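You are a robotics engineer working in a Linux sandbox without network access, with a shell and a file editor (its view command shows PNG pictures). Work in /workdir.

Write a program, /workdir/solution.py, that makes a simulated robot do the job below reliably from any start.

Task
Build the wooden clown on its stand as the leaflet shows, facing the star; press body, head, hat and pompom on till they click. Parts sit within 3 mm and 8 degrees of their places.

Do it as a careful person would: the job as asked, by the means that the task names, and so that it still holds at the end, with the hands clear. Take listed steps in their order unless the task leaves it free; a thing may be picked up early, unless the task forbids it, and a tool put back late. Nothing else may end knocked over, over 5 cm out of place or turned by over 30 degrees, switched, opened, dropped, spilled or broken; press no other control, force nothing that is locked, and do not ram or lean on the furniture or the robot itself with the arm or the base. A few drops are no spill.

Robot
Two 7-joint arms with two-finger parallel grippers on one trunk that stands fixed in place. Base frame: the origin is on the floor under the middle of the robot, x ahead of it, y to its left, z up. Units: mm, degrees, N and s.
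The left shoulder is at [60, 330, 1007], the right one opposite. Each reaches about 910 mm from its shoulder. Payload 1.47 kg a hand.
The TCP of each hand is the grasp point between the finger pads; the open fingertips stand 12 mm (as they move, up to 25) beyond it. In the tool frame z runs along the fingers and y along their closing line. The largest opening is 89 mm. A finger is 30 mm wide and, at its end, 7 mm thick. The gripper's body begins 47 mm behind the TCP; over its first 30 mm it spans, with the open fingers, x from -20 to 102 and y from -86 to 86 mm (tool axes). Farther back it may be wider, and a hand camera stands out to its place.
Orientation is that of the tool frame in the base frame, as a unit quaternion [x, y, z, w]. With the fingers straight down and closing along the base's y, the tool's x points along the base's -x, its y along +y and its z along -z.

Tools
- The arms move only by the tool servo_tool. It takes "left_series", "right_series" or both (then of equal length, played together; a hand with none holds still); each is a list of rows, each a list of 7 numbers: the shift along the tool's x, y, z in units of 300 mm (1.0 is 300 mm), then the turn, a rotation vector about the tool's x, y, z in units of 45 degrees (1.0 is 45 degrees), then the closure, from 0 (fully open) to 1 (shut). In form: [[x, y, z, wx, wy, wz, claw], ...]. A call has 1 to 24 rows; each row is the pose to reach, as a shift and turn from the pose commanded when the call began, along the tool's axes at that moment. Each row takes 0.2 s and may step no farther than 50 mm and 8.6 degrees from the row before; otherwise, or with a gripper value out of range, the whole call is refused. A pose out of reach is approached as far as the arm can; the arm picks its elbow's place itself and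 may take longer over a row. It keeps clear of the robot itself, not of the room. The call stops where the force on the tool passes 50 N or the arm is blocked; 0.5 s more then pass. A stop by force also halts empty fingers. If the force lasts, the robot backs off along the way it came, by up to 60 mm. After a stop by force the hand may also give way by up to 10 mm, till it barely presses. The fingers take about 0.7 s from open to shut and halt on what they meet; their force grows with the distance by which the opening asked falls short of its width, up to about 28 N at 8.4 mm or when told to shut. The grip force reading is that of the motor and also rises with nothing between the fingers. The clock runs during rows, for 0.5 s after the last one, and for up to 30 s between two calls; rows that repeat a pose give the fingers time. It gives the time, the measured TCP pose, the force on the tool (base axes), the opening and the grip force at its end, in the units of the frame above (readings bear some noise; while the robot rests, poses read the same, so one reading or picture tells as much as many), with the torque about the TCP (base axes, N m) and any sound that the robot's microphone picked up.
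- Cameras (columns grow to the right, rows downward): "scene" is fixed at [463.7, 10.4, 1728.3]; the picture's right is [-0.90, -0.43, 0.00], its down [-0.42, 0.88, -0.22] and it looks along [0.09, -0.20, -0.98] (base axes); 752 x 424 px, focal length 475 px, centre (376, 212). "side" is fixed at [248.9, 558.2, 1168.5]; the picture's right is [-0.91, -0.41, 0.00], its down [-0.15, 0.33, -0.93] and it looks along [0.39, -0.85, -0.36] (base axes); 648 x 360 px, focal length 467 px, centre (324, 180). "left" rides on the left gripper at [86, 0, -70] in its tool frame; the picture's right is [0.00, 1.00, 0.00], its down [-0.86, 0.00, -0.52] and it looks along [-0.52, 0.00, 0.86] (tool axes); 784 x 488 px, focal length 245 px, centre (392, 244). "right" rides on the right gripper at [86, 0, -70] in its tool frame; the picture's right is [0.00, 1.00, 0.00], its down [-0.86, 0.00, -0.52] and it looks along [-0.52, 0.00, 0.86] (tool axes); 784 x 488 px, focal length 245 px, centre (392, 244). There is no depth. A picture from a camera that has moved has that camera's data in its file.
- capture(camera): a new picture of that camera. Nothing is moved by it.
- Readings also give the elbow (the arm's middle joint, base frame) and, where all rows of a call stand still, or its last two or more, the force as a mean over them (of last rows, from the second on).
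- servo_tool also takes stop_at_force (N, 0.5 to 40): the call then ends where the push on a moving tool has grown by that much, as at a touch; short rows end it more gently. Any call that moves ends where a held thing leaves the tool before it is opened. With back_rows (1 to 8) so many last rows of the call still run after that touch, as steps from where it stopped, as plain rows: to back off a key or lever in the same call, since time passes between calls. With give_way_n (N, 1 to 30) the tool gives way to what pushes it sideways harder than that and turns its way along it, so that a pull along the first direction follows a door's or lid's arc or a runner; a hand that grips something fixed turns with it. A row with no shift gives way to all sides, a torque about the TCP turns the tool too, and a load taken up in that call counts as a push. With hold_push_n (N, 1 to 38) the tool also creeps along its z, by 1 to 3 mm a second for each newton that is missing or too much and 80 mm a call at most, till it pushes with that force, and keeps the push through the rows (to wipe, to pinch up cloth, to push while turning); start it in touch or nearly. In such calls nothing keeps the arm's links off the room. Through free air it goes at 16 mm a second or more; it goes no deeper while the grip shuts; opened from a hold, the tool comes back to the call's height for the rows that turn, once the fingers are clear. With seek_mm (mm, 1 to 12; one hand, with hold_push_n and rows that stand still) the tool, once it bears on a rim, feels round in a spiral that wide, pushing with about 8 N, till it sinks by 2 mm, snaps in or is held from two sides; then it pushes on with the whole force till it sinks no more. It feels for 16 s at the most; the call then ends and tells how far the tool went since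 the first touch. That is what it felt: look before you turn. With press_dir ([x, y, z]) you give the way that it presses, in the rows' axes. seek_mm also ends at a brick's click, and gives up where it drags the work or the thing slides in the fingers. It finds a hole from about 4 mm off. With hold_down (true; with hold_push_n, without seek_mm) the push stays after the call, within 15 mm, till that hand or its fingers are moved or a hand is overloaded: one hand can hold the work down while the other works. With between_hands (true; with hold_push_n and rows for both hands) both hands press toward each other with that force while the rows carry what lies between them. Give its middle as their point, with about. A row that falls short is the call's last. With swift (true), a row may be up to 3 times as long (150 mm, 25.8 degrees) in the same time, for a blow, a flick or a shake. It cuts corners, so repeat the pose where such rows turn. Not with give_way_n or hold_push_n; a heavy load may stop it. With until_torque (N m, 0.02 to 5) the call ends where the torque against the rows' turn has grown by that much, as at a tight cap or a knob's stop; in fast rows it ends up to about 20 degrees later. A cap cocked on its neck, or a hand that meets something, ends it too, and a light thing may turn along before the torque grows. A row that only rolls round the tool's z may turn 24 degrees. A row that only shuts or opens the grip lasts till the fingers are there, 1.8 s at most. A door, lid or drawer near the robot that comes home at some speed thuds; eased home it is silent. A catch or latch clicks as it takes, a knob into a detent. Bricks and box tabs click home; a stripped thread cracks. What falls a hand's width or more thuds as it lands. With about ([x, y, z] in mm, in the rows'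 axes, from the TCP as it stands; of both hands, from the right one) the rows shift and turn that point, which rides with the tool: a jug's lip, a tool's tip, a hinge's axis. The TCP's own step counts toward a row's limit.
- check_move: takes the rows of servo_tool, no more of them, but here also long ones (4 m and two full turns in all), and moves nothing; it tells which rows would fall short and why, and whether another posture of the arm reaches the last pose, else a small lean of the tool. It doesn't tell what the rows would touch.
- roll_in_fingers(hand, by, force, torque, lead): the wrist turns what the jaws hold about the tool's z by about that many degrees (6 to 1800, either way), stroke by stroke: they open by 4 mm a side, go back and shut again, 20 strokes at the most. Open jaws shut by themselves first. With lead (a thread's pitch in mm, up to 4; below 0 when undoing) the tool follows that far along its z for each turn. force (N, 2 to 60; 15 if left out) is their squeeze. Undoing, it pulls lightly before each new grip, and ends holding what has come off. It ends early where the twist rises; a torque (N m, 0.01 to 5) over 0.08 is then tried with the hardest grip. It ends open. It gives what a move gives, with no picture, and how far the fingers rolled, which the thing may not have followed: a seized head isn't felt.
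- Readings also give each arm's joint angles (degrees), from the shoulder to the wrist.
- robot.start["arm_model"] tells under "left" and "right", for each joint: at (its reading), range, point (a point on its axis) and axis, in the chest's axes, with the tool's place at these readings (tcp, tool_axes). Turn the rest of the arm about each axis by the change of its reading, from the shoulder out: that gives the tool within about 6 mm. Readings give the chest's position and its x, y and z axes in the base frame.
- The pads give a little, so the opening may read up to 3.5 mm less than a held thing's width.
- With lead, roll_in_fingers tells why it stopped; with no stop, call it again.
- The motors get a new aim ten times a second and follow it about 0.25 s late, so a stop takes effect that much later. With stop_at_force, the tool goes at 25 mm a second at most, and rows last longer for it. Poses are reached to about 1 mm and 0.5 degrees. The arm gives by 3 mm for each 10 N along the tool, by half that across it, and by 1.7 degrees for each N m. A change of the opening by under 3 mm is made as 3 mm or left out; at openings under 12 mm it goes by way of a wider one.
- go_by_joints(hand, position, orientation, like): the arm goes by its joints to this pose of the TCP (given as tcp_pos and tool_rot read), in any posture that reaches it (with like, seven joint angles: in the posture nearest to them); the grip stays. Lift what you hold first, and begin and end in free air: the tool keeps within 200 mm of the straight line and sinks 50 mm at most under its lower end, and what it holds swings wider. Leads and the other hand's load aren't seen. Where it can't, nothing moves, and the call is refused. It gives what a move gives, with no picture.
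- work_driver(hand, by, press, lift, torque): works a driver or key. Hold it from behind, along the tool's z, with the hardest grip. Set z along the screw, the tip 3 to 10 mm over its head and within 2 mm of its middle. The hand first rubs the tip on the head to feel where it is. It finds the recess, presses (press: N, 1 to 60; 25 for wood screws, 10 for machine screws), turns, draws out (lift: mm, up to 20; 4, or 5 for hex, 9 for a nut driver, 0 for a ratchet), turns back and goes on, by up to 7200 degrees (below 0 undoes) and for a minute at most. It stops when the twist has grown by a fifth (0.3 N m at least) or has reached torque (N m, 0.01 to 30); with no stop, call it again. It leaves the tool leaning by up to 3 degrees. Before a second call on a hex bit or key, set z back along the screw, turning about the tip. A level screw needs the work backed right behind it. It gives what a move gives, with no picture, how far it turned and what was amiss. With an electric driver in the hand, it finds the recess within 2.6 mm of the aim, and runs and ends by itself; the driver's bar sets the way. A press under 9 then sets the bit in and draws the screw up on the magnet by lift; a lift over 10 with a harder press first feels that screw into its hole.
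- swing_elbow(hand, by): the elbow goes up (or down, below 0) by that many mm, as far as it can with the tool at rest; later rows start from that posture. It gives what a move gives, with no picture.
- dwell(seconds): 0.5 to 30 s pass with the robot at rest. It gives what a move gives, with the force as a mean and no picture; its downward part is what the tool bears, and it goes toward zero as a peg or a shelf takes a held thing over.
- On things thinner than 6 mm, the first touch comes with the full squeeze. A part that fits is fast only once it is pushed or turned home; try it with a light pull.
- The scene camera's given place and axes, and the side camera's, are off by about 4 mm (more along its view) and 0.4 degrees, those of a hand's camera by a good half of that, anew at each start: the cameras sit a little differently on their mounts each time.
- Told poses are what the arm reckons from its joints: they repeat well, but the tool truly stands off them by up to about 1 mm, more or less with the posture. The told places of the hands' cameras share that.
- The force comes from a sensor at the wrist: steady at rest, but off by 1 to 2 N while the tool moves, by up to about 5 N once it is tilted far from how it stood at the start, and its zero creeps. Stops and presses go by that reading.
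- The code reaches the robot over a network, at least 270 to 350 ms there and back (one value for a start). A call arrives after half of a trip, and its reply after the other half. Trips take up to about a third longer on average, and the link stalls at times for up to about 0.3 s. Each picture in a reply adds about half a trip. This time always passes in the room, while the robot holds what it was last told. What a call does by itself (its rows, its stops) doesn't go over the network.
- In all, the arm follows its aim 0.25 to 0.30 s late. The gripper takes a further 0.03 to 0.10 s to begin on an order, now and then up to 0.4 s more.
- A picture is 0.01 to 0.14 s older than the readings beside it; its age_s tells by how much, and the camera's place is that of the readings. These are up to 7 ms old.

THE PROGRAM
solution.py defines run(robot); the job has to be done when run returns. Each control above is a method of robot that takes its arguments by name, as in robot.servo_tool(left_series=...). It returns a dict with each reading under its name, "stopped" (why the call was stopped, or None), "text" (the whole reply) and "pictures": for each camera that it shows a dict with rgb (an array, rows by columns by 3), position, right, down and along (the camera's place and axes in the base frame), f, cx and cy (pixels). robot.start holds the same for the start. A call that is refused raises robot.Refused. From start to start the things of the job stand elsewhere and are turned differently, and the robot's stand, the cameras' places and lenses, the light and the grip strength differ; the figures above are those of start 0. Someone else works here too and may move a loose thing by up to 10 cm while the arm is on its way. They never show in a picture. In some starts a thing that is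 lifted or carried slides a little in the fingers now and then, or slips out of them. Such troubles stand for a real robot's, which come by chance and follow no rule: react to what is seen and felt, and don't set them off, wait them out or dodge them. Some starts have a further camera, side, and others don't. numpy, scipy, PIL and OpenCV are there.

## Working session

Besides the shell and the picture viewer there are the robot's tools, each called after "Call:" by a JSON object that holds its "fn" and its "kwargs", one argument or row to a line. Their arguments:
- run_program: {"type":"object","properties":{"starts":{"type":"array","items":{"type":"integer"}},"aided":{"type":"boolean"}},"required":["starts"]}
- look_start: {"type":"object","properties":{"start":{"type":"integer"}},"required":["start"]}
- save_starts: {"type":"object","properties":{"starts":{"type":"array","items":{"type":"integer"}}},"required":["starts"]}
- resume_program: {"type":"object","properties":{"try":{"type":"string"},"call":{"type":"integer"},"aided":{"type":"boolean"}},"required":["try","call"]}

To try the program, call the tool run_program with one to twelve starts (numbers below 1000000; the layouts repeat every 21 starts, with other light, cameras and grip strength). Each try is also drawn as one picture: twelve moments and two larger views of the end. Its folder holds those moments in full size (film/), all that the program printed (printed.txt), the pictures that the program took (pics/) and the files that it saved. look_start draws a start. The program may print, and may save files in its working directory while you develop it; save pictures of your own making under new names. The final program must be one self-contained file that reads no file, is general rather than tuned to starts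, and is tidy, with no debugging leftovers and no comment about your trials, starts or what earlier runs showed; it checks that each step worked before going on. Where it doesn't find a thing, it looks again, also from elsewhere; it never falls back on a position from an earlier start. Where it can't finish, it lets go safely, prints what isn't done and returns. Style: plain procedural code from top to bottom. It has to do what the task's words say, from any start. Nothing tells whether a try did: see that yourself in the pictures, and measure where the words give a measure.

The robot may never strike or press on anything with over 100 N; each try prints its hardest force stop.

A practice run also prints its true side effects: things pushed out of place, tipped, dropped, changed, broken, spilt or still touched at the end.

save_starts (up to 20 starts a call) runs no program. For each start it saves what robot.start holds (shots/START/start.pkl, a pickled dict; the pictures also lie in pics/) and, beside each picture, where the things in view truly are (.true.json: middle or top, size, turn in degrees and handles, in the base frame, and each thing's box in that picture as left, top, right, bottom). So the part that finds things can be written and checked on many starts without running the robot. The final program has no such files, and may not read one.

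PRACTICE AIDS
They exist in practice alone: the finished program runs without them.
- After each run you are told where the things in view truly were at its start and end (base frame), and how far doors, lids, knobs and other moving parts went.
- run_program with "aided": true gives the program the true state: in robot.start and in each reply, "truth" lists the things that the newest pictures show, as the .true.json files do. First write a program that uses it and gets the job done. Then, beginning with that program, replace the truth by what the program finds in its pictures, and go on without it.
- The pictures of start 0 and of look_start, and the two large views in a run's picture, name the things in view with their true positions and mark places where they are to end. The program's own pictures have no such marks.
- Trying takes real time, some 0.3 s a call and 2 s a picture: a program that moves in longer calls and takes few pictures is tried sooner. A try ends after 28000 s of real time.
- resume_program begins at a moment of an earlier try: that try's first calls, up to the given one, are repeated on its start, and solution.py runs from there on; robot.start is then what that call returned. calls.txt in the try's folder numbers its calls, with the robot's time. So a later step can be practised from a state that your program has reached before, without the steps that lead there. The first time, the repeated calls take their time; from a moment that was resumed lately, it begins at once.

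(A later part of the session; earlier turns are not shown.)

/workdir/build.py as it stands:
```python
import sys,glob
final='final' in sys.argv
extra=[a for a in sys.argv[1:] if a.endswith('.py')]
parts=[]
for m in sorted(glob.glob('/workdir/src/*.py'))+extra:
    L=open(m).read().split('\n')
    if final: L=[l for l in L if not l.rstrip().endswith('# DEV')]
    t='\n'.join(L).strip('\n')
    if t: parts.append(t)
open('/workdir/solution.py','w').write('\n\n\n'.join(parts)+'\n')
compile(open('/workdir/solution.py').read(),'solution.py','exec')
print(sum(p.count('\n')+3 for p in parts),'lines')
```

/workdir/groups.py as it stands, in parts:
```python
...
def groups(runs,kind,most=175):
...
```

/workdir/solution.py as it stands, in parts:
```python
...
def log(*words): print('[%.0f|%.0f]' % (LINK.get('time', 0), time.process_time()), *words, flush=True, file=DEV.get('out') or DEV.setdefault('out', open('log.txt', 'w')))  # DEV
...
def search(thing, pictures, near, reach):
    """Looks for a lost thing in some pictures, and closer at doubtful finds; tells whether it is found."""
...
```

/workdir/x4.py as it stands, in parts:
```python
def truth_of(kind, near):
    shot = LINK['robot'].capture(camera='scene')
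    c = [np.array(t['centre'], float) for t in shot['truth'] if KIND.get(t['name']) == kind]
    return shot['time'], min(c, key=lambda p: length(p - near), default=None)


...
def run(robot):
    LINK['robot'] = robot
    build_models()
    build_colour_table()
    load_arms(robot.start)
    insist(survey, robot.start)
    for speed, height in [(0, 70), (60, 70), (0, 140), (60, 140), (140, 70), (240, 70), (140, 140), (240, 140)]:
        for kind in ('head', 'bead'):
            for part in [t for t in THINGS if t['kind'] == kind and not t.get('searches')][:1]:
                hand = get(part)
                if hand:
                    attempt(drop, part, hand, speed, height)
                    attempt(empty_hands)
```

Call:
{"fn": "run_program", "kwargs": {
  "starts": [3,6,10,17],
  "aided": true
}}

```text
start 3: the program ran to its end; ended at 1015 s after 557 calls; force stops 0; side effects: clown head on the floor; picture: runs/043_start3/film.png
truly, at the start (base frame, mm): doll stand middle [700.0, -95.0, 777.0], turned -90.0 degrees; clown shoe middle [631.0, -101.0, 747.0], turned 0.0 degrees; ankle frill middle [499.0, -104.0, 744.0], turned 89.0 degrees; striped leg bead middle [550.0, -195.0, 752.0], turned 173.0 degrees; clown arm middle [573.0, 175.0, 745.0], turned 116.0 degrees; clown shoe middle [777.0, 5.0, 747.0], turned 13.0 degrees; ankle frill middle [790.0, -111.0, 744.0], turned 124.0 degrees; striped leg bead middle [698.0, -230.0, 752.0], turned 25.0 degrees; clown arm middle [610.0, 106.0, 747.0], turned -3.0 degrees; neck ruff middle [688.0, -403.0, 744.0], turned -39.0 degrees; yarn hair ring middle [759.0, -294.0, 744.0], turned -136.0 degrees; wooden balloon middle [725.0, 67.0, 801.0], turned -90.0 degrees; clown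 body middle [571.0, -117.0, 759.0], turned 178.0 degrees; clown head middle [776.0, -229.0, 756.0], turned -41.0 degrees; clown hat middle [616.0, -296.0, 756.0], turned -162.0 degrees; pompom middle [764.0, -372.0, 748.0], turned 48.0 degrees
truly, at the end (base frame, mm): doll stand middle [700.0, -95.0, 777.0], turned -90.0 degrees; clown shoe middle [631.0, -101.0, 747.0], turned 0.0 degrees; ankle frill middle [499.0, -104.0, 744.0], turned 89.0 degrees; striped leg bead middle [587.0, -485.0, 753.0], turned 99.0 degrees; clown arm middle [573.0, 175.0, 745.0], turned 116.0 degrees; clown shoe middle [777.0, 5.0, 747.0], turned 13.0 degrees; ankle frill middle [790.0, -111.0, 744.0], turned 124.0 degrees; striped leg bead middle [698.0, -230.0, 752.0], turned 25.0 degrees; clown arm middle [610.0, 106.0, 747.0], turned -3.0 degrees; neck ruff middle [688.0, -403.0, 744.0], turned -39.0 degrees; yarn hair ring middle [759.0, -294.0, 744.0], turned -136.0 degrees; wooden balloon middle [725.0, 67.0, 801.0], turned -90.0 degrees; clown body middle [571.0, -117.0, 759.0], turned 178.0 degrees; clown head middle [130.0, -407.0, 16.0], turned 79.0 degrees; clown hat middle [601.0, -298.0, 756.0], turned -159.0 degrees; pompom middle [764.0, -372.0, 748.0], turned 48.0 degrees
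'time'
'time'
the head is not where it was
'time'
the bead is not where it was
'time'
the head is not where it was
'time'
the bead is not where it was
'time'
the head is not where it was
'time'
the bead is not where it was
'time'
the head is not where it was
'time'
the bead is not where it was
'time'
the head is not where it was
the head is nowhere to be seen
the bead is not where it was
'time'
the bead is not where it was
no hand gets at it
no hand gets at it

start 6: the program ran to its end; ended at 1285 s after 659 calls; force stops 0; side effects: clown leg on the floor; clown leg on the floor; clown head on the floor; picture: runs/043_start6/film.png
truly, at the start (base frame, mm): doll stand middle [726.0, -87.0, 777.0], turned -112.0 degrees; clown shoe middle [730.0, 54.0, 747.0], turned -53.0 degrees; ankle frill middle [539.0, 210.0, 744.0], turned -160.0 degrees; striped leg bead middle [622.0, 188.0, 752.0], turned 95.0 degrees; clown arm middle [551.0, 17.0, 751.0], turned -8.0 degrees; clown shoe middle [792.0, 56.0, 747.0], turned -134.0 degrees; ankle frill middle [599.0, -30.0, 744.0], turned -104.0 degrees; striped leg bead middle [769.0, -213.0, 752.0], turned -173.0 degrees; clown arm middle [566.0, -17.0, 752.0], turned 114.0 degrees; neck ruff middle [584.0, -174.0, 744.0], turned -121.0 degrees; yarn hair ring middle [620.0, -385.0, 744.0], turned -45.0 degrees; wooden balloon middle [725.0, 117.0, 801.0], turned -90.0 degrees; clown body middle [717.0, -344.0, 759.0], turned 173.0 degrees; clown head middle [555.0, -270.0, 756.0], turned 72.0 degrees; clown hat middle [657.0, -219.0, 756.0], turned 1.0 degrees; pompom middle [674.0, 47.0, 748.0], turned -152.0 degrees
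truly, at the end (base frame, mm): doll stand middle [726.0, -87.0, 777.0], turned -112.0 degrees; clown shoe middle [730.0, 54.0, 747.0], turned -53.0 degrees; ankle frill middle [539.0, 210.0, 744.0], turned -160.0 degrees; striped leg bead middle [919.0, -213.0, 12.0], turned 67.0 degrees; clown arm middle [551.0, 17.0, 751.0], turned -8.0 degrees; clown shoe middle [792.0, 56.0, 747.0], turned -134.0 degrees; ankle frill middle [599.0, -30.0, 744.0], turned -104.0 degrees; striped leg bead middle [156.0, -27.0, 13.0], turned -63.0 degrees; clown arm middle [566.0, -17.0, 752.0], turned 114.0 degrees; neck ruff middle [584.0, -174.0, 744.0], turned -121.0 degrees; yarn hair ring middle [620.0, -385.0, 744.0], turned -45.0 degrees; wooden balloon middle [725.0, 117.0, 801.0], turned -90.0 degrees; clown body middle [751.0, -356.0, 759.0], turned 130.0 degrees; clown head middle [38.0, -396.0, 16.0], turned -80.0 degrees; clown hat middle [657.0, -219.0, 756.0], turned 1.0 degrees; pompom middle [674.0, 47.0, 748.0], turned -152.0 degrees
the head is not where it was
'time'
'time'
the head is not where it was
'time'
the bead is not where it was
'time'
the head is not where it was
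'time'
the bead is not where it was
'time'
the head is not where it was
'time'
the bead is not where it was
the bead is nowhere to be seen
the head is not where it was
the head is nowhere to be seen
'time'
the bead is not where it was
the bead is nowhere to be seen

start 10: the program ran to its end; ended at 1240 s after 662 calls; force stops 0; side effects: clown leg on the floor; clown head on the floor; picture: runs/043_start10/film.png
truly, at the start (base frame, mm): doll stand middle [698.0, -131.0, 777.0], turned -89.0 degrees; clown shoe middle [577.0, -15.0, 747.0], turned -2.0 degrees; ankle frill middle [563.0, -169.0, 744.0], turned 151.0 degrees; striped leg bead middle [522.0, -66.0, 752.0], turned -155.0 degrees; clown arm middle [715.0, 70.0, 750.0], turned 127.0 degrees; clown shoe middle [544.0, -218.0, 747.0], turned -102.0 degrees; ankle frill middle [597.0, -88.0, 744.0], turned -163.0 degrees; striped leg bead middle [806.0, -165.0, 752.0], turned -71.0 degrees; clown arm middle [646.0, 143.0, 757.0], turned -36.0 degrees; neck ruff middle [725.0, -369.0, 744.0], turned -32.0 degrees; yarn hair ring middle [742.0, -237.0, 744.0], turned 69.0 degrees; wooden balloon middle [725.0, 117.0, 801.0], turned -90.0 degrees; clown body middle [819.0, -14.0, 759.0], turned 102.0 degrees; clown head middle [531.0, -317.0, 756.0], turned 96.0 degrees; clown hat middle [643.0, -262.0, 756.0], turned -94.0 degrees; pompom middle [646.0, 197.0, 748.0], turned -110.0 degrees
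truly, at the end (base frame, mm): doll stand middle [698.0, -131.0, 777.0], turned -89.0 degrees; clown shoe middle [571.0, -14.0, 747.0], turned -16.0 degrees; ankle frill middle [563.0, -169.0, 744.0], turned 151.0 degrees; striped leg bead middle [216.0, -258.0, 13.0], turned -115.0 degrees; clown arm middle [715.0, 70.0, 750.0], turned 127.0 degrees; clown shoe middle [544.0, -218.0, 747.0], turned -102.0 degrees; ankle frill middle [597.0, -88.0, 744.0], turned -163.0 degrees; striped leg bead middle [529.0, -364.0, 753.0], turned 3.0 degrees; clown arm middle [646.0, 143.0, 757.0], turned -36.0 degrees; neck ruff middle [649.0, -376.0, 744.0], turned -34.0 degrees; yarn hair ring middle [742.0, -237.0, 744.0], turned 69.0 degrees; wooden balloon middle [725.0, 117.0, 801.0], turned -90.0 degrees; clown body middle [819.0, -14.0, 759.0], turned 102.0 degrees; clown head middle [105.0, -375.0, 16.0], turned 123.0 degrees; clown hat middle [643.0, -262.0, 756.0], turned -94.0 degrees; pompom middle [646.0, 197.0, 748.0], turned -110.0 degrees
'time'
'time'
the head is not where it was
'time'
the bead is not where it was
'time'
the head is not where it was
'time'
the bead is not where it was
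the bead has slid in the fingers
'time'
the head is not where it was
'time'
the bead is not where it was
no hand gets at it
the head is not where it was
'time'
'time'
the head is not where it was
the head is nowhere to be seen
the bead is not where it was
'time'
the bead is not where it was
'time'
the bead is not where it was
'time'

start 17: the program ran to its end; ended at 1060 s after 572 calls; force stops 0; side effects: none; picture: runs/043_start17/film.png
truly, at the start (base frame, mm): doll stand middle [700.0, -45.0, 777.0], turned -90.0 degrees; clown shoe middle [610.0, -250.0, 747.0], turned -44.0 degrees; ankle frill middle [803.0, -79.0, 744.0], turned -38.0 degrees; striped leg bead middle [570.0, 214.0, 752.0], turned 0.0 degrees; clown arm middle [780.0, 76.0, 745.0], turned -27.0 degrees; clown shoe middle [648.0, -194.0, 747.0], turned -111.0 degrees; ankle frill middle [587.0, -82.0, 744.0], turned -11.0 degrees; striped leg bead middle [792.0, 4.0, 752.0], turned 10.0 degrees; clown arm middle [544.0, 4.0, 752.0], turned -138.0 degrees; neck ruff middle [533.0, -169.0, 744.0], turned -109.0 degrees; yarn hair ring middle [748.0, -162.0, 744.0], turned 138.0 degrees; wooden balloon middle [725.0, 117.0, 801.0], turned -90.0 degrees; clown body middle [589.0, -341.0, 759.0], turned 6.0 degrees; clown head middle [686.0, -332.0, 756.0], turned -136.0 degrees; clown hat middle [517.0, -243.0, 756.0], turned -70.0 degrees; pompom middle [727.0, 55.0, 748.0], turned -21.0 degrees
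truly, at the end (base frame, mm): doll stand middle [700.0, -45.0, 777.0], turned -90.0 degrees; clown shoe middle [610.0, -250.0, 747.0], turned -44.0 degrees; ankle frill middle [803.0, -79.0, 744.0], turned -38.0 degrees; striped leg bead middle [570.0, 214.0, 752.0], turned 0.0 degrees; clown arm middle [780.0, 76.0, 745.0], turned -27.0 degrees; clown shoe middle [648.0, -194.0, 747.0], turned -111.0 degrees; ankle frill middle [587.0, -82.0, 744.0], turned -11.0 degrees; striped leg bead middle [724.0, -294.0, 753.0], turned 27.0 degrees; clown arm middle [544.0, 4.0, 752.0], turned -138.0 degrees; neck ruff middle [533.0, -169.0, 744.0], turned -109.0 degrees; yarn hair ring middle [745.0, -137.0, 744.0], turned 166.0 degrees; wooden balloon middle [725.0, 117.0, 801.0], turned -90.0 degrees; clown body middle [586.0, -341.0, 759.0], turned 4.0 degrees; clown head middle [975.0, -417.0, 757.0], turned -46.0 degrees; clown hat middle [517.0, -243.0, 756.0], turned -70.0 degrees; pompom middle [727.0, 55.0, 748.0], turned -21.0 degrees
'time'
'time'
the head is not where it was
'time'
the bead is not where it was
'time'
the head is not where it was
'time'
the bead is not where it was
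'time'
the head is not where it was
the head is nowhere to be seen
the bead is not where it was
'time'
the bead is not where it was
'time'
the bead is not where it was
'time'
the bead is not where it was
'time'
the bead is not where it was
'time'
```

```bash
cd /workdir && sed -i "s/return shot\['time'\], min/return 0, min/" x4.py && sed -i "s/\[(0, 70), (60, 70), (0, 140), (60, 140), (140, 70), (240, 70), (140, 140), (240, 140)\]/[(0, 50), (60, 50), (0, 90), (60, 90), (0, 150), (60, 150), (200, 50), (200, 90), (200, 150)]/" x4.py && ./py build.py x4.py; rm -rf runs/043_*
```

```text
3190 lines
```

Call:
{"fn": "run_program", "kwargs": {
  "starts": [3,6,10,17],
  "aided": true
}}

```text
start 3: the program ran to its end; ended at 1047 s after 580 calls; force stops 0; side effects: clown head on the floor; picture: runs/044_start3/film.png
truly, at the start (base frame, mm): doll stand middle [700.0, -95.0, 777.0], turned -90.0 degrees; clown shoe middle [631.0, -101.0, 747.0], turned 0.0 degrees; ankle frill middle [499.0, -104.0, 744.0], turned 89.0 degrees; striped leg bead middle [550.0, -195.0, 752.0], turned 173.0 degrees; clown arm middle [573.0, 175.0, 745.0], turned 116.0 degrees; clown shoe middle [777.0, 5.0, 747.0], turned 13.0 degrees; ankle frill middle [790.0, -111.0, 744.0], turned 124.0 degrees; striped leg bead middle [698.0, -230.0, 752.0], turned 25.0 degrees; clown arm middle [610.0, 106.0, 747.0], turned -3.0 degrees; neck ruff middle [688.0, -403.0, 744.0], turned -39.0 degrees; yarn hair ring middle [759.0, -294.0, 744.0], turned -136.0 degrees; wooden balloon middle [725.0, 67.0, 801.0], turned -90.0 degrees; clown body middle [571.0, -117.0, 759.0], turned 178.0 degrees; clown head middle [776.0, -229.0, 756.0], turned -41.0 degrees; clown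 hat middle [616.0, -296.0, 756.0], turned -162.0 degrees; pompom middle [764.0, -372.0, 748.0], turned 48.0 degrees
truly, at the end (base frame, mm): doll stand middle [700.0, -95.0, 777.0], turned -90.0 degrees; clown shoe middle [631.0, -101.0, 747.0], turned 0.0 degrees; ankle frill middle [499.0, -104.0, 744.0], turned 89.0 degrees; striped leg bead middle [540.0, -350.0, 753.0], turned 118.0 degrees; clown arm middle [573.0, 175.0, 745.0], turned 116.0 degrees; clown shoe middle [777.0, 5.0, 747.0], turned 13.0 degrees; ankle frill middle [790.0, -111.0, 744.0], turned 124.0 degrees; striped leg bead middle [698.0, -230.0, 752.0], turned 25.0 degrees; clown arm middle [610.0, 106.0, 747.0], turned -3.0 degrees; neck ruff middle [688.0, -403.0, 744.0], turned -39.0 degrees; yarn hair ring middle [759.0, -294.0, 744.0], turned -136.0 degrees; wooden balloon middle [725.0, 67.0, 801.0], turned -90.0 degrees; clown body middle [567.0, -116.0, 759.0], turned -175.0 degrees; clown head middle [167.0, -247.0, 16.0], turned -124.0 degrees; clown hat middle [615.0, -295.0, 756.0], turned -162.0 degrees; pompom middle [764.0, -372.0, 748.0], turned 48.0 degrees
DROP head v 0 h 50 free 250 track [[6.0, -24.0, -10.0], [6.0, -24.0, -10.0], [6.0, -24.0, -10.0]] end [6.0, -24.0, -10.0] at [ 542. -265.  770.]
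DROP bead v 0 h 50 free 220 track [[39.0, -36.0, -24.0], [39.0, -36.0, -24.0], [39.0, -36.0, -24.0]] end [39.0, -36.0, -24.0] at [ 615. -342.  753.]
the head slipped out of the right hand
DROP bead v 60 h 50 free 200 track [[20.0, -22.0, -20.0], [20.0, -22.0, -20.0], [20.0, -22.0, -20.0]] end [20.0, -22.0, -20.0] at [ 626. -322.  752.]
DROP head v 0 h 90 free 290 track [[47.0, -13.0, -63.0], [48.0, -11.0, -64.0], [49.0, -11.0, -64.0]] end [49.0, -11.0, -64.0] at [ 566. -269.  756.]
DROP bead v 0 h 90 free 200 track [[-1.0, -30.0, -63.0], [-1.0, -30.0, -63.0], [-1.0, -30.0, -63.0]] end [-1.0, -30.0, -63.0] at [ 639. -325.  752.]
DROP head v 60 h 90 free 270 track [[-13.0, -244.0, -716.0], [48.0, -404.0, -803.0], [48.0, -404.0, -803.0]] end [48.0, -404.0, -803.0] at [ 167. -247.   16.]
DROP bead v 60 h 90 free 300 track [[-10.0, -57.0, -57.0], [-10.0, -58.0, -57.0], [-10.0, -58.0, -57.0]] end [-10.0, -58.0, -57.0] at [ 506. -196.  753.]
DROP bead v 0 h 150 free 230 track [[72.0, 23.0, -119.0], [74.0, 23.0, -119.0], [74.0, 23.0, -119.0]] end [74.0, 23.0, -119.0] at [ 636. -393.  753.]
DROP bead v 60 h 150 free 250 track [[-23.0, -19.0, -118.0], [-23.0, -19.0, -118.0], [-23.0, -19.0, -118.0]] end [-23.0, -19.0, -118.0] at [ 679. -274.  752.]
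DROP bead v 200 h 50 free 200 track [[54.0, 12.0, -18.0], [54.0, 12.0, -18.0], [54.0, 12.0, -18.0]] end [54.0, 12.0, -18.0] at [ 601. -363.  752.]
DROP bead v 200 h 90 free 270 track [[-7.0, 128.0, -58.0], [-7.0, 128.0, -58.0], [-7.0, 128.0, -58.0]] end [-7.0, 128.0, -58.0] at [ 698. -230.  752.]
no hand gets at it

start 6: the program crashed; ended at 329 s after 175 calls; force stops 0; side effects: clown head is still touched; picture: runs/044_start6/film.png
truly, at the start (base frame, mm): doll stand middle [726.0, -87.0, 777.0], turned -112.0 degrees; clown shoe middle [730.0, 54.0, 747.0], turned -53.0 degrees; ankle frill middle [539.0, 210.0, 744.0], turned -160.0 degrees; striped leg bead middle [622.0, 188.0, 752.0], turned 95.0 degrees; clown arm middle [551.0, 17.0, 751.0], turned -8.0 degrees; clown shoe middle [792.0, 56.0, 747.0], turned -134.0 degrees; ankle frill middle [599.0, -30.0, 744.0], turned -104.0 degrees; striped leg bead middle [769.0, -213.0, 752.0], turned -173.0 degrees; clown arm middle [566.0, -17.0, 752.0], turned 114.0 degrees; neck ruff middle [584.0, -174.0, 744.0], turned -121.0 degrees; yarn hair ring middle [620.0, -385.0, 744.0], turned -45.0 degrees; wooden balloon middle [725.0, 117.0, 801.0], turned -90.0 degrees; clown body middle [717.0, -344.0, 759.0], turned 173.0 degrees; clown head middle [555.0, -270.0, 756.0], turned 72.0 degrees; clown hat middle [657.0, -219.0, 756.0], turned 1.0 degrees; pompom middle [674.0, 47.0, 748.0], turned -152.0 degrees
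truly, at the end (base frame, mm): doll stand middle [726.0, -87.0, 777.0], turned -112.0 degrees; clown shoe middle [730.0, 54.0, 747.0], turned -53.0 degrees; ankle frill middle [539.0, 210.0, 744.0], turned -160.0 degrees; striped leg bead middle [622.0, 188.0, 752.0], turned 95.0 degrees; clown arm middle [551.0, 17.0, 751.0], turned -8.0 degrees; clown shoe middle [792.0, 56.0, 747.0], turned -134.0 degrees; ankle frill middle [599.0, -30.0, 744.0], turned -104.0 degrees; striped leg bead middle [550.0, -245.0, 752.0], turned -102.0 degrees; clown arm middle [566.0, -17.0, 752.0], turned 114.0 degrees; neck ruff middle [584.0, -174.0, 744.0], turned -121.0 degrees; yarn hair ring middle [620.0, -385.0, 744.0], turned -45.0 degrees; wooden balloon middle [725.0, 117.0, 801.0], turned -90.0 degrees; clown body middle [717.0, -344.0, 759.0], turned 173.0 degrees; clown head middle [724.0, -254.0, 791.0], turned 75.0 degrees; clown hat middle [657.0, -219.0, 756.0], turned 1.0 degrees; pompom middle [674.0, 47.0, 748.0], turned -152.0 degrees
DROP head v 0 h 50 free 220 track [[1.0, -1.0, -22.0], [1.0, 0.0, -22.0], [1.0, 0.0, -22.0]] end [1.0, 0.0, -22.0] at [ 724. -254.  756.]
DROP bead v 0 h 50 free 220 track [[10.0, -47.0, -19.0], [10.0, -47.0, -19.0], [10.0, -47.0, -19.0]] end [10.0, -47.0, -19.0] at [ 550. -245.  752.]
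Traceback (most recent call last):
  File "solution.py", line 3187, in run
    attempt(drop, part, hand, speed, height)
    ~~~~~~~^^^^^^^^^^^^^^^^^^^^^^^^^^^^^^^^^
  File "solution.py", line 3037, in attempt
    action(*arguments)
    ~~~~~~^^^^^^^^^^^^
  File "solution.py", line 3150, in drop
    run_, spot, way, j = best
    ^^^^^^^^^^^^^^^^^^
TypeError: cannot unpack non-iterable NoneType object

start 10: the program crashed; ended at 321 s after 177 calls; force stops 0; side effects: clown head is still touched; picture: runs/044_start10/film.png
truly, at the start (base frame, mm): doll stand middle [698.0, -131.0, 777.0], turned -89.0 degrees; clown shoe middle [577.0, -15.0, 747.0], turned -2.0 degrees; ankle frill middle [563.0, -169.0, 744.0], turned 151.0 degrees; striped leg bead middle [522.0, -66.0, 752.0], turned -155.0 degrees; clown arm middle [715.0, 70.0, 750.0], turned 127.0 degrees; clown shoe middle [544.0, -218.0, 747.0], turned -102.0 degrees; ankle frill middle [597.0, -88.0, 744.0], turned -163.0 degrees; striped leg bead middle [806.0, -165.0, 752.0], turned -71.0 degrees; clown arm middle [646.0, 143.0, 757.0], turned -36.0 degrees; neck ruff middle [725.0, -369.0, 744.0], turned -32.0 degrees; yarn hair ring middle [742.0, -237.0, 744.0], turned 69.0 degrees; wooden balloon middle [725.0, 117.0, 801.0], turned -90.0 degrees; clown body middle [819.0, -14.0, 759.0], turned 102.0 degrees; clown head middle [531.0, -317.0, 756.0], turned 96.0 degrees; clown hat middle [643.0, -262.0, 756.0], turned -94.0 degrees; pompom middle [646.0, 197.0, 748.0], turned -110.0 degrees
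truly, at the end (base frame, mm): doll stand middle [698.0, -131.0, 777.0], turned -89.0 degrees; clown shoe middle [577.0, -15.0, 747.0], turned -2.0 degrees; ankle frill middle [563.0, -169.0, 744.0], turned 151.0 degrees; striped leg bead middle [608.0, -277.0, 753.0], turned -49.0 degrees; clown arm middle [715.0, 70.0, 750.0], turned 127.0 degrees; clown shoe middle [544.0, -218.0, 747.0], turned -102.0 degrees; ankle frill middle [597.0, -88.0, 744.0], turned -163.0 degrees; striped leg bead middle [806.0, -165.0, 752.0], turned -71.0 degrees; clown arm middle [646.0, 143.0, 757.0], turned -36.0 degrees; neck ruff middle [725.0, -369.0, 744.0], turned -32.0 degrees; yarn hair ring middle [742.0, -237.0, 744.0], turned 69.0 degrees; wooden balloon middle [725.0, 117.0, 801.0], turned -90.0 degrees; clown body middle [819.0, -14.0, 759.0], turned 102.0 degrees; clown head middle [715.0, -304.0, 792.0], turned 64.0 degrees; clown hat middle [643.0, -262.0, 756.0], turned -94.0 degrees; pompom middle [646.0, 197.0, 748.0], turned -110.0 degrees
DROP head v 0 h 50 free 230 track [[-11.0, 10.0, -21.0], [-11.0, 10.0, -21.0], [-11.0, 10.0, -21.0]] end [-11.0, 10.0, -21.0] at [ 715. -304.  757.]
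DROP bead v 0 h 50 free 190 track [[-3.0, 19.0, -17.0], [-3.0, 19.0, -17.0], [-3.0, 19.0, -17.0]] end [-3.0, 19.0, -17.0] at [ 608. -277.  753.]
Traceback (most recent call last):
  File "solution.py", line 3187, in run
    attempt(drop, part, hand, speed, height)
    ~~~~~~~^^^^^^^^^^^^^^^^^^^^^^^^^^^^^^^^^
  File "solution.py", line 3037, in attempt
    action(*arguments)
    ~~~~~~^^^^^^^^^^^^
  File "solution.py", line 3150, in drop
    run_, spot, way, j = best
    ^^^^^^^^^^^^^^^^^^
TypeError: cannot unpack non-iterable NoneType object

start 17: the program ran to its end; ended at 907 s after 487 calls; force stops 0; side effects: none; picture: runs/044_start17/film.png
truly, at the start (base frame, mm): doll stand middle [700.0, -45.0, 777.0], turned -90.0 degrees; clown shoe middle [610.0, -250.0, 747.0], turned -44.0 degrees; ankle frill middle [803.0, -79.0, 744.0], turned -38.0 degrees; striped leg bead middle [570.0, 214.0, 752.0], turned 0.0 degrees; clown arm middle [780.0, 76.0, 745.0], turned -27.0 degrees; clown shoe middle [648.0, -194.0, 747.0], turned -111.0 degrees; ankle frill middle [587.0, -82.0, 744.0], turned -11.0 degrees; striped leg bead middle [792.0, 4.0, 752.0], turned 10.0 degrees; clown arm middle [544.0, 4.0, 752.0], turned -138.0 degrees; neck ruff middle [533.0, -169.0, 744.0], turned -109.0 degrees; yarn hair ring middle [748.0, -162.0, 744.0], turned 138.0 degrees; wooden balloon middle [725.0, 117.0, 801.0], turned -90.0 degrees; clown body middle [589.0, -341.0, 759.0], turned 6.0 degrees; clown head middle [686.0, -332.0, 756.0], turned -136.0 degrees; clown hat middle [517.0, -243.0, 756.0], turned -70.0 degrees; pompom middle [727.0, 55.0, 748.0], turned -21.0 degrees
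truly, at the end (base frame, mm): 
DROP head v 0 h 50 free 280 track [[-2.0, -3.0, -11.0], [-4.0, -4.0, -11.0], [-4.0, -4.0, -11.0]] end [-4.0, -4.0, -11.0] at [ 711. -225.  768.]
DROP bead v 0 h 50 free 90 track [[4.0, 8.0, -19.0], [4.0, 8.0, -19.0], [4.0, 8.0, -19.0]] end [4.0, 8.0, -19.0] at [587.  -6. 752.]
DROP head v 60 h 50 free 260 track [[46.0, 0.0, -24.0], [46.0, 3.0, -25.0], [46.0, 3.0, -25.0]] end [46.0, 3.0, -25.0] at [ 715. -298.  756.]
DROP bead v 60 h 50 free 220 track [[2.0, -7.0, -21.0], [2.0, -7.0, -21.0], [2.0, -7.0, -21.0]] end [2.0, -7.0, -21.0] at [ 696. -370.  753.]
DROP head v 0 h 90 free 260 track [[-165.0, -49.0, -57.0], [-164.0, -63.0, -59.0], [-164.0, -63.0, -59.0]] end [-164.0, -63.0, -59.0] at [ 535. -217.  759.]
DROP bead v 0 h 90 free 270 track [[-39.0, -71.0, -59.0], [-39.0, -71.0, -59.0], [-39.0, -71.0, -59.0]] end [-39.0, -71.0, -59.0] at [ 630. -224.  752.]
DROP head v 60 h 90 free 280 track [[-85.0, 78.0, -57.0], [-85.0, 78.0, -57.0], [-85.0, 78.0, -57.0]] end [-85.0, 78.0, -57.0] at [ 718. -128.  755.]
DROP bead v 60 h 90 free 290 track [[-12.0, -54.0, -60.0], None, None] end None at None
DROP head v 0 h 150 free 280 track [None, None, None] end None at None
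DROP bead v 0 h 150 free 270 track [None, None, None] end None at None
```

```bash
cd /workdir && cp final_042.py solution.py && cat > risk.py <<'E'
import sys,glob,re,numpy as np,collections
K=dict(head=2.0,bead=0.8,hat=0.7,pompom=0.7,body=0.3,shoe=0.5,arm=0.5,frill=0.6,ruff=0.6,hair=0.5,balloon=0.4)
REST=dict(head=20,bead=12,hat=12,pompom=9,body=19,shoe=8,arm=8,frill=8,ruff=8,hair=8,balloon=40)
arr=lambda s: np.array([float(v) for v in s.split()])
th=np.radians(np.arange(2.5,90,5))
def poff(kind,p):
    fall=max(1,p[2]-740-REST[kind]); m=max(5,p[0]-488)
    return np.exp(-m/np.cos(th)/(K[kind]*fall+8)).mean()/2
out=collections.defaultdict(list); show=sys.argv[2] if len(sys.argv)>2 else ''
for r in sorted(glob.glob(f'runs/{sys.argv[1]}*')):
    pos={}; held=None; kind=None
    for l in open(r+'/log.txt'):
        m=re.search(r'\] == (\w+) (pick|pass|mount|set down|shove) (\w+)',l)
        if m: kind,act,hand=m.groups()
        m=re.search(r'\] (hop|glide) (\w+) \[(.*?)\]',l)
        if m:
            pos[m[2]]=arr(m[3])
            if held and m[2]==held['hand']: held['path'].append(pos[m[2]])
        if '] gripped' in l and kind and kind in l:
            if act=='pick': held=dict(hand=hand,kind=kind,path=[pos[hand]])
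            elif act=='pass' and held: held['hand']=hand
        if held and ('] descended' in l or 'SETBACK' in l and 'slipped' in l or 'still there' in l and act=='set down'):
            P=np.array(held['path']); s=np.r_[0,np.cumsum(np.linalg.norm(np.diff(P,axis=0),axis=1))]
            u=np.arange(15,min(s[-1],400),5.0)
            Q=np.stack([np.interp(u,s,P[:,i]) for i in range(3)],1)
            rs=np.array([poff(held['kind'],q) for q in Q])
            if len(rs): out[held['kind']].append((rs.mean(),s[-1],Q[:,2].mean()-740,Q[:,0].mean(),rs[:6].mean()))
            if held['kind']==show: print(r,'%.2f'%rs.mean(),' '.join('(%.0f,%.0f,%.0f)'%tuple(p-[0,0,740]) for p,d in zip(P,np.r_[99,np.diff(s)]) if d>12))
            held=None
tot=0;n=0
for k,v in out.items():
    v=np.array(v); print(k,len(v),'risk %.3f len %.0f height %.0f x %.0f first %.3f'%tuple(v.mean(0))); tot+=v[:,0].sum(); n+=len(v)
print('mean',tot/n)
E
./py risk.py 041 head; ./py risk.py 041 bead | head -26
```

```text
runs/041_start169 0.16 (771,-324,38) (771,-324,72) (706,-282,139) (623,-194,228) (628,-172,201) (647,-157,190) (650,-107,157) (640,-106,197) (669,-126,203) (675,-167,195)
runs/041_start170 0.12 (693,-322,36) (693,-323,70) (630,-305,82) (592,-132,94) (555,-87,58) (614,-67,138) (611,-114,198) (674,-123,194)
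runs/041_start171 0.09 (780,-214,39) (780,-214,72) (779,-214,87) (732,-274,108) (673,-249,79) (625,-214,78) (596,-182,103) (580,-182,92) (566,-89,73) (567,-90,54) (567,-89,38) (554,-70,76)
runs/041_start171 0.18 (567,-84,37) (568,-84,72) (597,-36,105) (629,-39,155) (680,-52,200) (694,-98,195)
runs/041_start172 0.10 (767,-282,38) (767,-282,73) (711,-241,81) (695,-169,198) (700,-125,178) (700,-124,158)
runs/041_start173 0.07 (756,-298,33) (756,-297,69) (798,-156,115) (661,103,236) (621,92,184) (621,92,119) (617,83,155) (631,61,180) (644,40,205) (673,-15,195)
runs/041_start174 0.15 (534,-268,36) (534,-268,71) (569,-209,82) (586,-168,81) (578,-99,58) (618,-60,74) (651,-62,168) (684,-78,197) (717,-84,203)
runs/041_start175 0.18 (607,-269,32) (607,-269,67) (624,-170,164) (662,-127,167) (622,-82,177) (640,-47,184) (655,-13,181) (651,1,150) (631,-33,196) (621,-66,194)
runs/041_start176 0.13 (777,-63,36) (777,-64,69) (796,-67,138) (775,-46,146) (676,44,194) (609,33,151) (598,17,135) (617,29,149) (621,42,165) (662,-26,196) (691,-37,189)
runs/041_start177 0.14 (686,-184,30) (686,-184,64) (638,-217,79) (610,-135,97) (561,-122,80) (574,-80,109) (600,-107,126) (646,-105,190) (700,-60,210) (703,-54,195)
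runs/041_start178 0.19 (514,-319,37) (514,-318,71) (520,-271,82) (560,-224,66) (594,-67,94) (587,-49,69) (572,-97,78) (615,-104,146) (684,-123,209) (694,-138,194)
runs/041_start179 0.11 (779,-317,37) (779,-317,73) (676,-306,95) (604,-128,116) (573,-73,83) (598,-44,149) (655,-81,199) (701,-45,196)
runs/041_start180 0.17 (556,-288,35) (555,-287,69) (566,-254,67) (601,-177,122) (612,-188,122) (660,-224,172) (708,-189,194) (698,-147,197)
shoe 30 risk 0.013 len 326 height 92 x 661 first 0.016
frill 24 risk 0.020 len 322 height 97 x 663 first 0.035
bead 25 risk 0.030 len 309 height 99 x 662 first 0.027
body 15 risk 0.002 len 421 height 94 x 670 first 0.001
arm 29 risk 0.026 len 505 height 111 x 635 first 0.012
ruff 12 risk 0.038 len 383 height 138 x 657 first 0.025
head 13 risk 0.139 len 541 height 116 x 653 first 0.072
hair 12 risk 0.028 len 421 height 154 x 678 first 0.011
hat 12 risk 0.049 len 383 height 161 x 681 first 0.010
pompom 12 risk 0.056 len 383 height 161 x 673 first 0.020
balloon 12 risk 0.011 len 625 height 155 x 703 first 0.000
mean 0.03253471769095874
runs/041_start169 0.06 (533,-208,32) (533,-208,67) (588,-189,87) (595,-170,93) (624,-147,123) (680,-165,134) (679,-157,120) (680,-157,70)
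runs/041_start169 0.04 (558,90,31) (559,90,66) (635,-5,90)
runs/041_start169 0.06 (553,73,32) (551,74,65) (572,57,86) (651,-92,137) (671,-202,121) (670,-202,104) (670,-202,83) (671,-202,61)
runs/041_start170 0.02 (679,-2,30) (679,-1,65) (665,-9,66) (673,-36,89) (682,-62,121) (677,-145,134) (677,-142,118) (677,-142,68)
runs/041_start170 0.01 (808,49,27) (809,49,62) (812,26,58) (776,-33,92) (705,-52,113) (702,-72,135) (676,-96,123) (676,-95,93) (676,-96,65)
runs/041_start171 0.03 (552,-191,30) (553,-191,65) (596,-206,69) (642,-152,99) (682,-101,138) (701,-86,126) (701,-86,68)
runs/041_start171 0.02 (694,-225,30) (694,-225,64) (684,-175,127) (701,-93,130) (702,-102,119) (701,-104,96) (700,-104,68)
runs/041_start172 0.02 (686,133,31) (686,133,65) (671,126,83) (620,111,84) (699,-105,130) (710,-104,118) (711,-106,68)
runs/041_start172 0.03 (646,153,30) (645,153,65) (636,138,82) (646,67,93) (668,-89,130) (677,-102,126) (680,-102,69)
runs/041_start173 0.03 (670,175,30) (670,175,65) (659,178,77) (642,167,101) (626,97,87) (650,43,130) (665,14,130) (666,3,118) (666,3,68)
runs/041_start173 0.03 (575,168,31) (575,169,66) (650,81,97) (660,-6,141) (676,-50,130) (675,-40,118) (675,-41,68)
runs/041_start174 0.01 (807,-144,31) (807,-144,66) (776,-147,98) (747,-144,122) (729,-84,132) (730,-76,118) (730,-77,69)
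runs/041_start174 0.02 (617,184,31) (617,184,66) (652,98,88) (680,-9,124) (717,-88,134) (712,-118,130) (716,-106,119) (715,-108,69)
runs/041_start175 0.06 (591,24,31) (591,24,65) (598,-5,97) (601,-32,132) (608,-50,132) (616,-67,134) (612,-64,118) (611,-63,70)
runs/041_start175 0.02 (781,-166,30) (781,-166,66) (727,-132,104) (640,-76,133) (643,-79,117) (643,-80,68)
runs/041_start176 0.02 (617,54,31) (617,54,66) (652,22,87) (667,5,139) (701,-60,127) (701,-59,69)
runs/041_start176 0.03 (604,-165,31) (604,-165,66) (656,-64,122) (701,-32,134) (700,-29,119) (700,-29,68)
runs/041_start177 0.02 (627,-126,30) (627,-127,65) (676,-121,117) (703,-76,133) (704,-73,119) (704,-72,69)
runs/041_start177 0.03 (570,-56,32) (569,-56,66) (648,-55,120) (706,-38,135) (706,-33,120) (706,-34,70)
runs/041_start178 0.01 (803,-169,30) (802,-169,64) (746,-170,113) (699,-127,133) (699,-123,118) (699,-122,68)
runs/041_start178 0.05 (524,-70,31) (524,-70,66) (575,-95,60) (647,-146,122) (699,-146,133) (699,-151,118) (699,-151,69)
runs/041_start179 0.03 (595,3,31) (594,3,66) (610,-42,96) (659,-57,132) (718,-85,141) (701,-79,130) (700,-68,118) (701,-68,68)
runs/041_start179 0.03 (594,186,32) (593,185,67) (694,-2,130) (700,-31,135) (701,-27,119) (701,-27,69)
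runs/041_start180 0.03 (595,-221,31) (595,-221,66) (660,-190,122) (697,-168,126) (697,-166,69)
runs/041_start180 0.04 (559,114,31) (559,114,65) (556,102,77) (618,45,83) (682,-98,137) (699,-148,130) (699,-137,120) (699,-138,69)
shoe 30 risk 0.013 len 326 height 92 x 661 first 0.016
```

```bash
cd /workdir; sed -n 80,140p dev.py; ls rooms | head -3; grep -h -A14 "== head pass" runs/041_start17[049]/log.txt | grep -v rival | cut -c1-170 | head -50
```

```text
def init12():
    global TABLE12
    load_arms(pickle.load(open('/workdir/shots/12/start.pkl','rb')))
    TABLE12=table_colour([oldpic(f) for f in glob.glob('/workdir/runs/004_start12/*_0.png')])
    ps=load12('004','*_0')[:8]
    fit(ps,[],[],reaches=(16,10,6,3,2),calibrate=True)
def loadclose(run):
    """survey + close pictures, things from truth; returns list of scenes (pictures, thing, around)"""
    ps,tr=loadsurvey(run)
    things=[dict(kind=t['kind'],pose=truepose(t),truth=t) for t in tr]
    for f in sorted(glob.glob(f'/workdir/runs/{run}/p0*.png'))[12:]:
        p=loadpic(f); p['pose']=p['told']@ARMS[p['hand']]['mount']; ps.append(p)
    for t in things:
        t['pics']=[p for p in ps if any(x['name']==t['truth']['name'] and x['centre']==t['truth']['centre'] for x in p['truth']) and within(p,project(p,centre_of(t))[0],10) and project(p,centre_of(t))[1]<230]
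        t['pics'].sort(key=lambda p:(p['state']['tag']!=t['kind'],project(p,centre_of(t))[1]))
    return ps,things
def boxc(t): return apply(t['pose'],MODELS[t['kind']]['box'][None])[0]
def restore(run,name):
    """state at a picture"""
    n=int(run.split('start')[-1])%21
    load_arms(pickle.load(open(f'/workdir/shots/{n%20}/start.pkl','rb')))
    s=pickle.load(open(f'/workdir/runs/{run}/{name}.pkl','rb'))
    ROOM.update(s['room'],clutter=np.zeros((0,3))); THINGS[:]=[dict(t) for t in s['things']]
    for h in HANDS:
        ARMS[h].update({k:v for k,v in s['arms'][h].items() if v is not None}); ARMS[h]['parked']=inverse(h,PARKING[h])[0][0]
        ARMS[h]['load']=None if s['loads'][h] is None else THINGS[s['loads'][h]]
        ARMS[h].setdefault('width',ARMS[h]['opening'])
    DEV['truth']=s['truth']
    return s
def pics(run,*ns): return [loadpic(f'/workdir/runs/{run}/p{n:03d}.png') for n in ns]
def restore_room(run,name):
    s=restore(run,name); ROOM.update(pickle.load(open(f'/workdir/rooms/{run}.pkl','rb'))['room']); return s
def room_map(scale=1.6,extra=()):
    im=np.full((int(480*scale),int(1000*scale),3),255,np.uint8)
    def px(p): return np.c_[(400-p[:,1])*scale,(920-p[:,0])*scale].astype(int)
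    def dots(p,c):
        for (u,v),cc in zip(px(p),np.broadcast_to(c,(len(p),3))): cv2.circle(im,(u,v),2,tuple(map(int,cc)),-1)
    c=ROOM['clutter']; c=c[np.argsort(c[:,2])]; dots(c,np.c_[np.clip((c[:,2]-740)*2.2,0,255),0*c[:,2]+120,255-np.clip((c[:,2]-740)*2.2,0,255)])
    dots(points_of(known_things()),(0,0,0))
    ys=np.arange(-600,400,2.); dots(np.c_[np.interp(ys,*ROOM['leaflet']),ys],(0,200,0))
    for p,c in extra: dots(p,c)
    return im
def add_clutter(run):
    n=int(run.split('start')[-1])%21
    f=[f for f in sorted(glob.glob('/workdir/rooms/*.pkl')) if int(f.split('start')[-1][:-4])%21==n]
    ROOM['clutter']=pickle.load(open(f[0],'rb'))['room']['clutter'] if f else np.zeros((0,3))
015_start0.pkl
015_start1.pkl
015_start10.pkl
[1297|215] == head pass left tilt 45 width 46.4
[1297|217] meeting [560.2 -83.2 819.8] cost 8.8 79
[1297|219] meeting [587.3 -96.3 814.6] cost 6.2 251
[1297|220] meeting [565.7 -71.1 799.9] cost 6.2 157
[1297|223] route right by [0, np.int32(73), np.int32(74), np.int32(1)] of 145 tries 160 room 20
[1308|223] hop right [ 630.2 -305.2  822.5] q [  3.  32.  -7.  98.  24.  57. -35.] dq [ 1.  0. -1. -0.  1.  1. -0.] None
[1310|223] hop right [ 592.1 -132.5  834.1] q [  1.  29.   3. 113.  74.  58. -87.] dq [-0. -0.  0. -0. -0. -0.  0.] None
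[1312|223] hop right [555.  -86.9 797.8] q [  -0.   31.    9.  127.  110.   58. -132.] dq [-0. -0.  0. -0. -0. -0.  0.] None
[1316|223] hop left [566.5  -4.2 846.7] q [  4.  31.  16. 113.  88.  50. -56.] dq [-0.  0.  1.  0.  0. -0. -0.] None
[1318|223] glide left [568.8 -16.4 826.5] err [1.  0.6 0. ] F [ 0.1 -0.5  0.3] w 61.7 
[1320|223] glide left [567.6 -16.9 826.1] err [-1.2 -0.5 -0.4] F [-0.1 -0.5  0.3] w 68.9 
[1320|223] picture p175 right head pass
[1320|223] picture p176 left head pass
--
[1299|205] == head pass left tilt 45 width 46.4
[1299|207] meeting [606.8 -27.7 854.9] cost 7.7 105
[1299|208] meeting [627.3 -40.8 844.2] cost 6.0 194
[1299|209] meeting [586.6 -80.9 801.4] cost 4.7 190
[1299|209] route right by [0, np.int32(104), np.int32(89), np.int32(1)] of 158 tries 23 room 20
[1307|209] hop right [ 568.8 -209.1  822.1] q [ 19.  28. -10. 103.  14.  60. -17.] dq [-1. -0.  1.  0. -1. -0.  0.] None
[1309|209] hop right [ 586.2 -167.5  820.7] q [ 16.  36. -17.  98.  55.  74. -63.] dq [-2. -0.  2.  0. -1. -1.  1.] None
[1311|209] hop right [578.3 -98.6 798.2] q [   7.   38.   -4.  117.  100.   72. -125.] dq [-1. -0.  1.  0.  0. -0. -0.] None
[1313|210] route left by [0, np.int32(171), np.int32(117), np.int32(1)] of 192 tries 7 room 20
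[1315|210] hop left [518.7 321.5 982.4] q [-16. -16.  17. 136.   6.  40.  -9.] dq [ 0.  0. -0. -0. -1.  0.  1.] None
[1317|210] hop left [554.2  58.7 848.3] q [-37.  35.  61. 126.  -9.  17. -22.] dq [ 0. -0. -0. -0.  0.  0. -0.] None
[1319|210] hop left [576.2 -14.7 837.7] q [-39.  69.  70. 123.   4.  -4.  -2.] dq [ 0. -0. -0. -0.  0.  0. -0.] None
[1320|210] glide left [579.3 -29.  830.2] err [-0.7 -0.7 -0.1] F [-0.4 -1.2  0.4] w 61.6 
[1322|210] glide left [579.4 -28.6 830.3] err [0.1 0.4 0.1] F [-0.7 -1.3  0.7] w 68.8 
[1322|210] picture p173 right head pass
--
[1288|234] == head pass left tilt 30 width 46.4
[1288|235] meeting [557.6  -3.  827.6] cost 12.1 28
[1288|236] meeting [562.1 -21.6 819. ] cost 10.5 189
[1288|237] meeting [573.4 -55.9 831.2] cost 8.6 158
[1288|240] route right by [0, np.int32(118), np.int32(71), np.int32(1)] of 142 tries 138 room 20
[1298|240] hop right [ 675.6 -305.8  835.2] q [ 17.  40. -22.  85.  24.  62.  47.] dq [-1. -0.  1. -0. -1. -0.  0.] None
[1301|240] hop right [ 603.7 -128.3  856.5] q [ 15.  41. -18.  90.  63.  85. -51.] dq [-2. -0.  3.  0. -1. -1.  1.] None
[1304|240] hop right [572.6 -72.9 822.7] q [   5.   48.   -5.  104.   92.   91. -145.] dq [-2. -0.  2.  0. -1. -1. -0.] None
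[1309|240] hop left [ 576.5  202.5 1032.6] q [  0.  11.   4.  95.  23.  77. -78.] dq [ 0. -0. -0. -0. -0.  0.  0.] None
[1311|240] hop left [610.8  -1.5 884.1] q [   9.   60.   10.   52.   42.   93. -146.] dq [-1.  0.  3. -0. -2. -0.  1.] None
[1312|240] glide left [598.5 -17.1 870.6] err [-0.2  0.3 -0.1] F [0.  0.1 0.5] w 61.6 
[1314|240] glide left [598.5 -16.9 870.5] err [ 0.   0.2 -0.1] F [ 0.2 -0.1  0.5] w 68.9 
[1314|240] picture p177 right head pass
[1314|240] picture p178 left head pass
```

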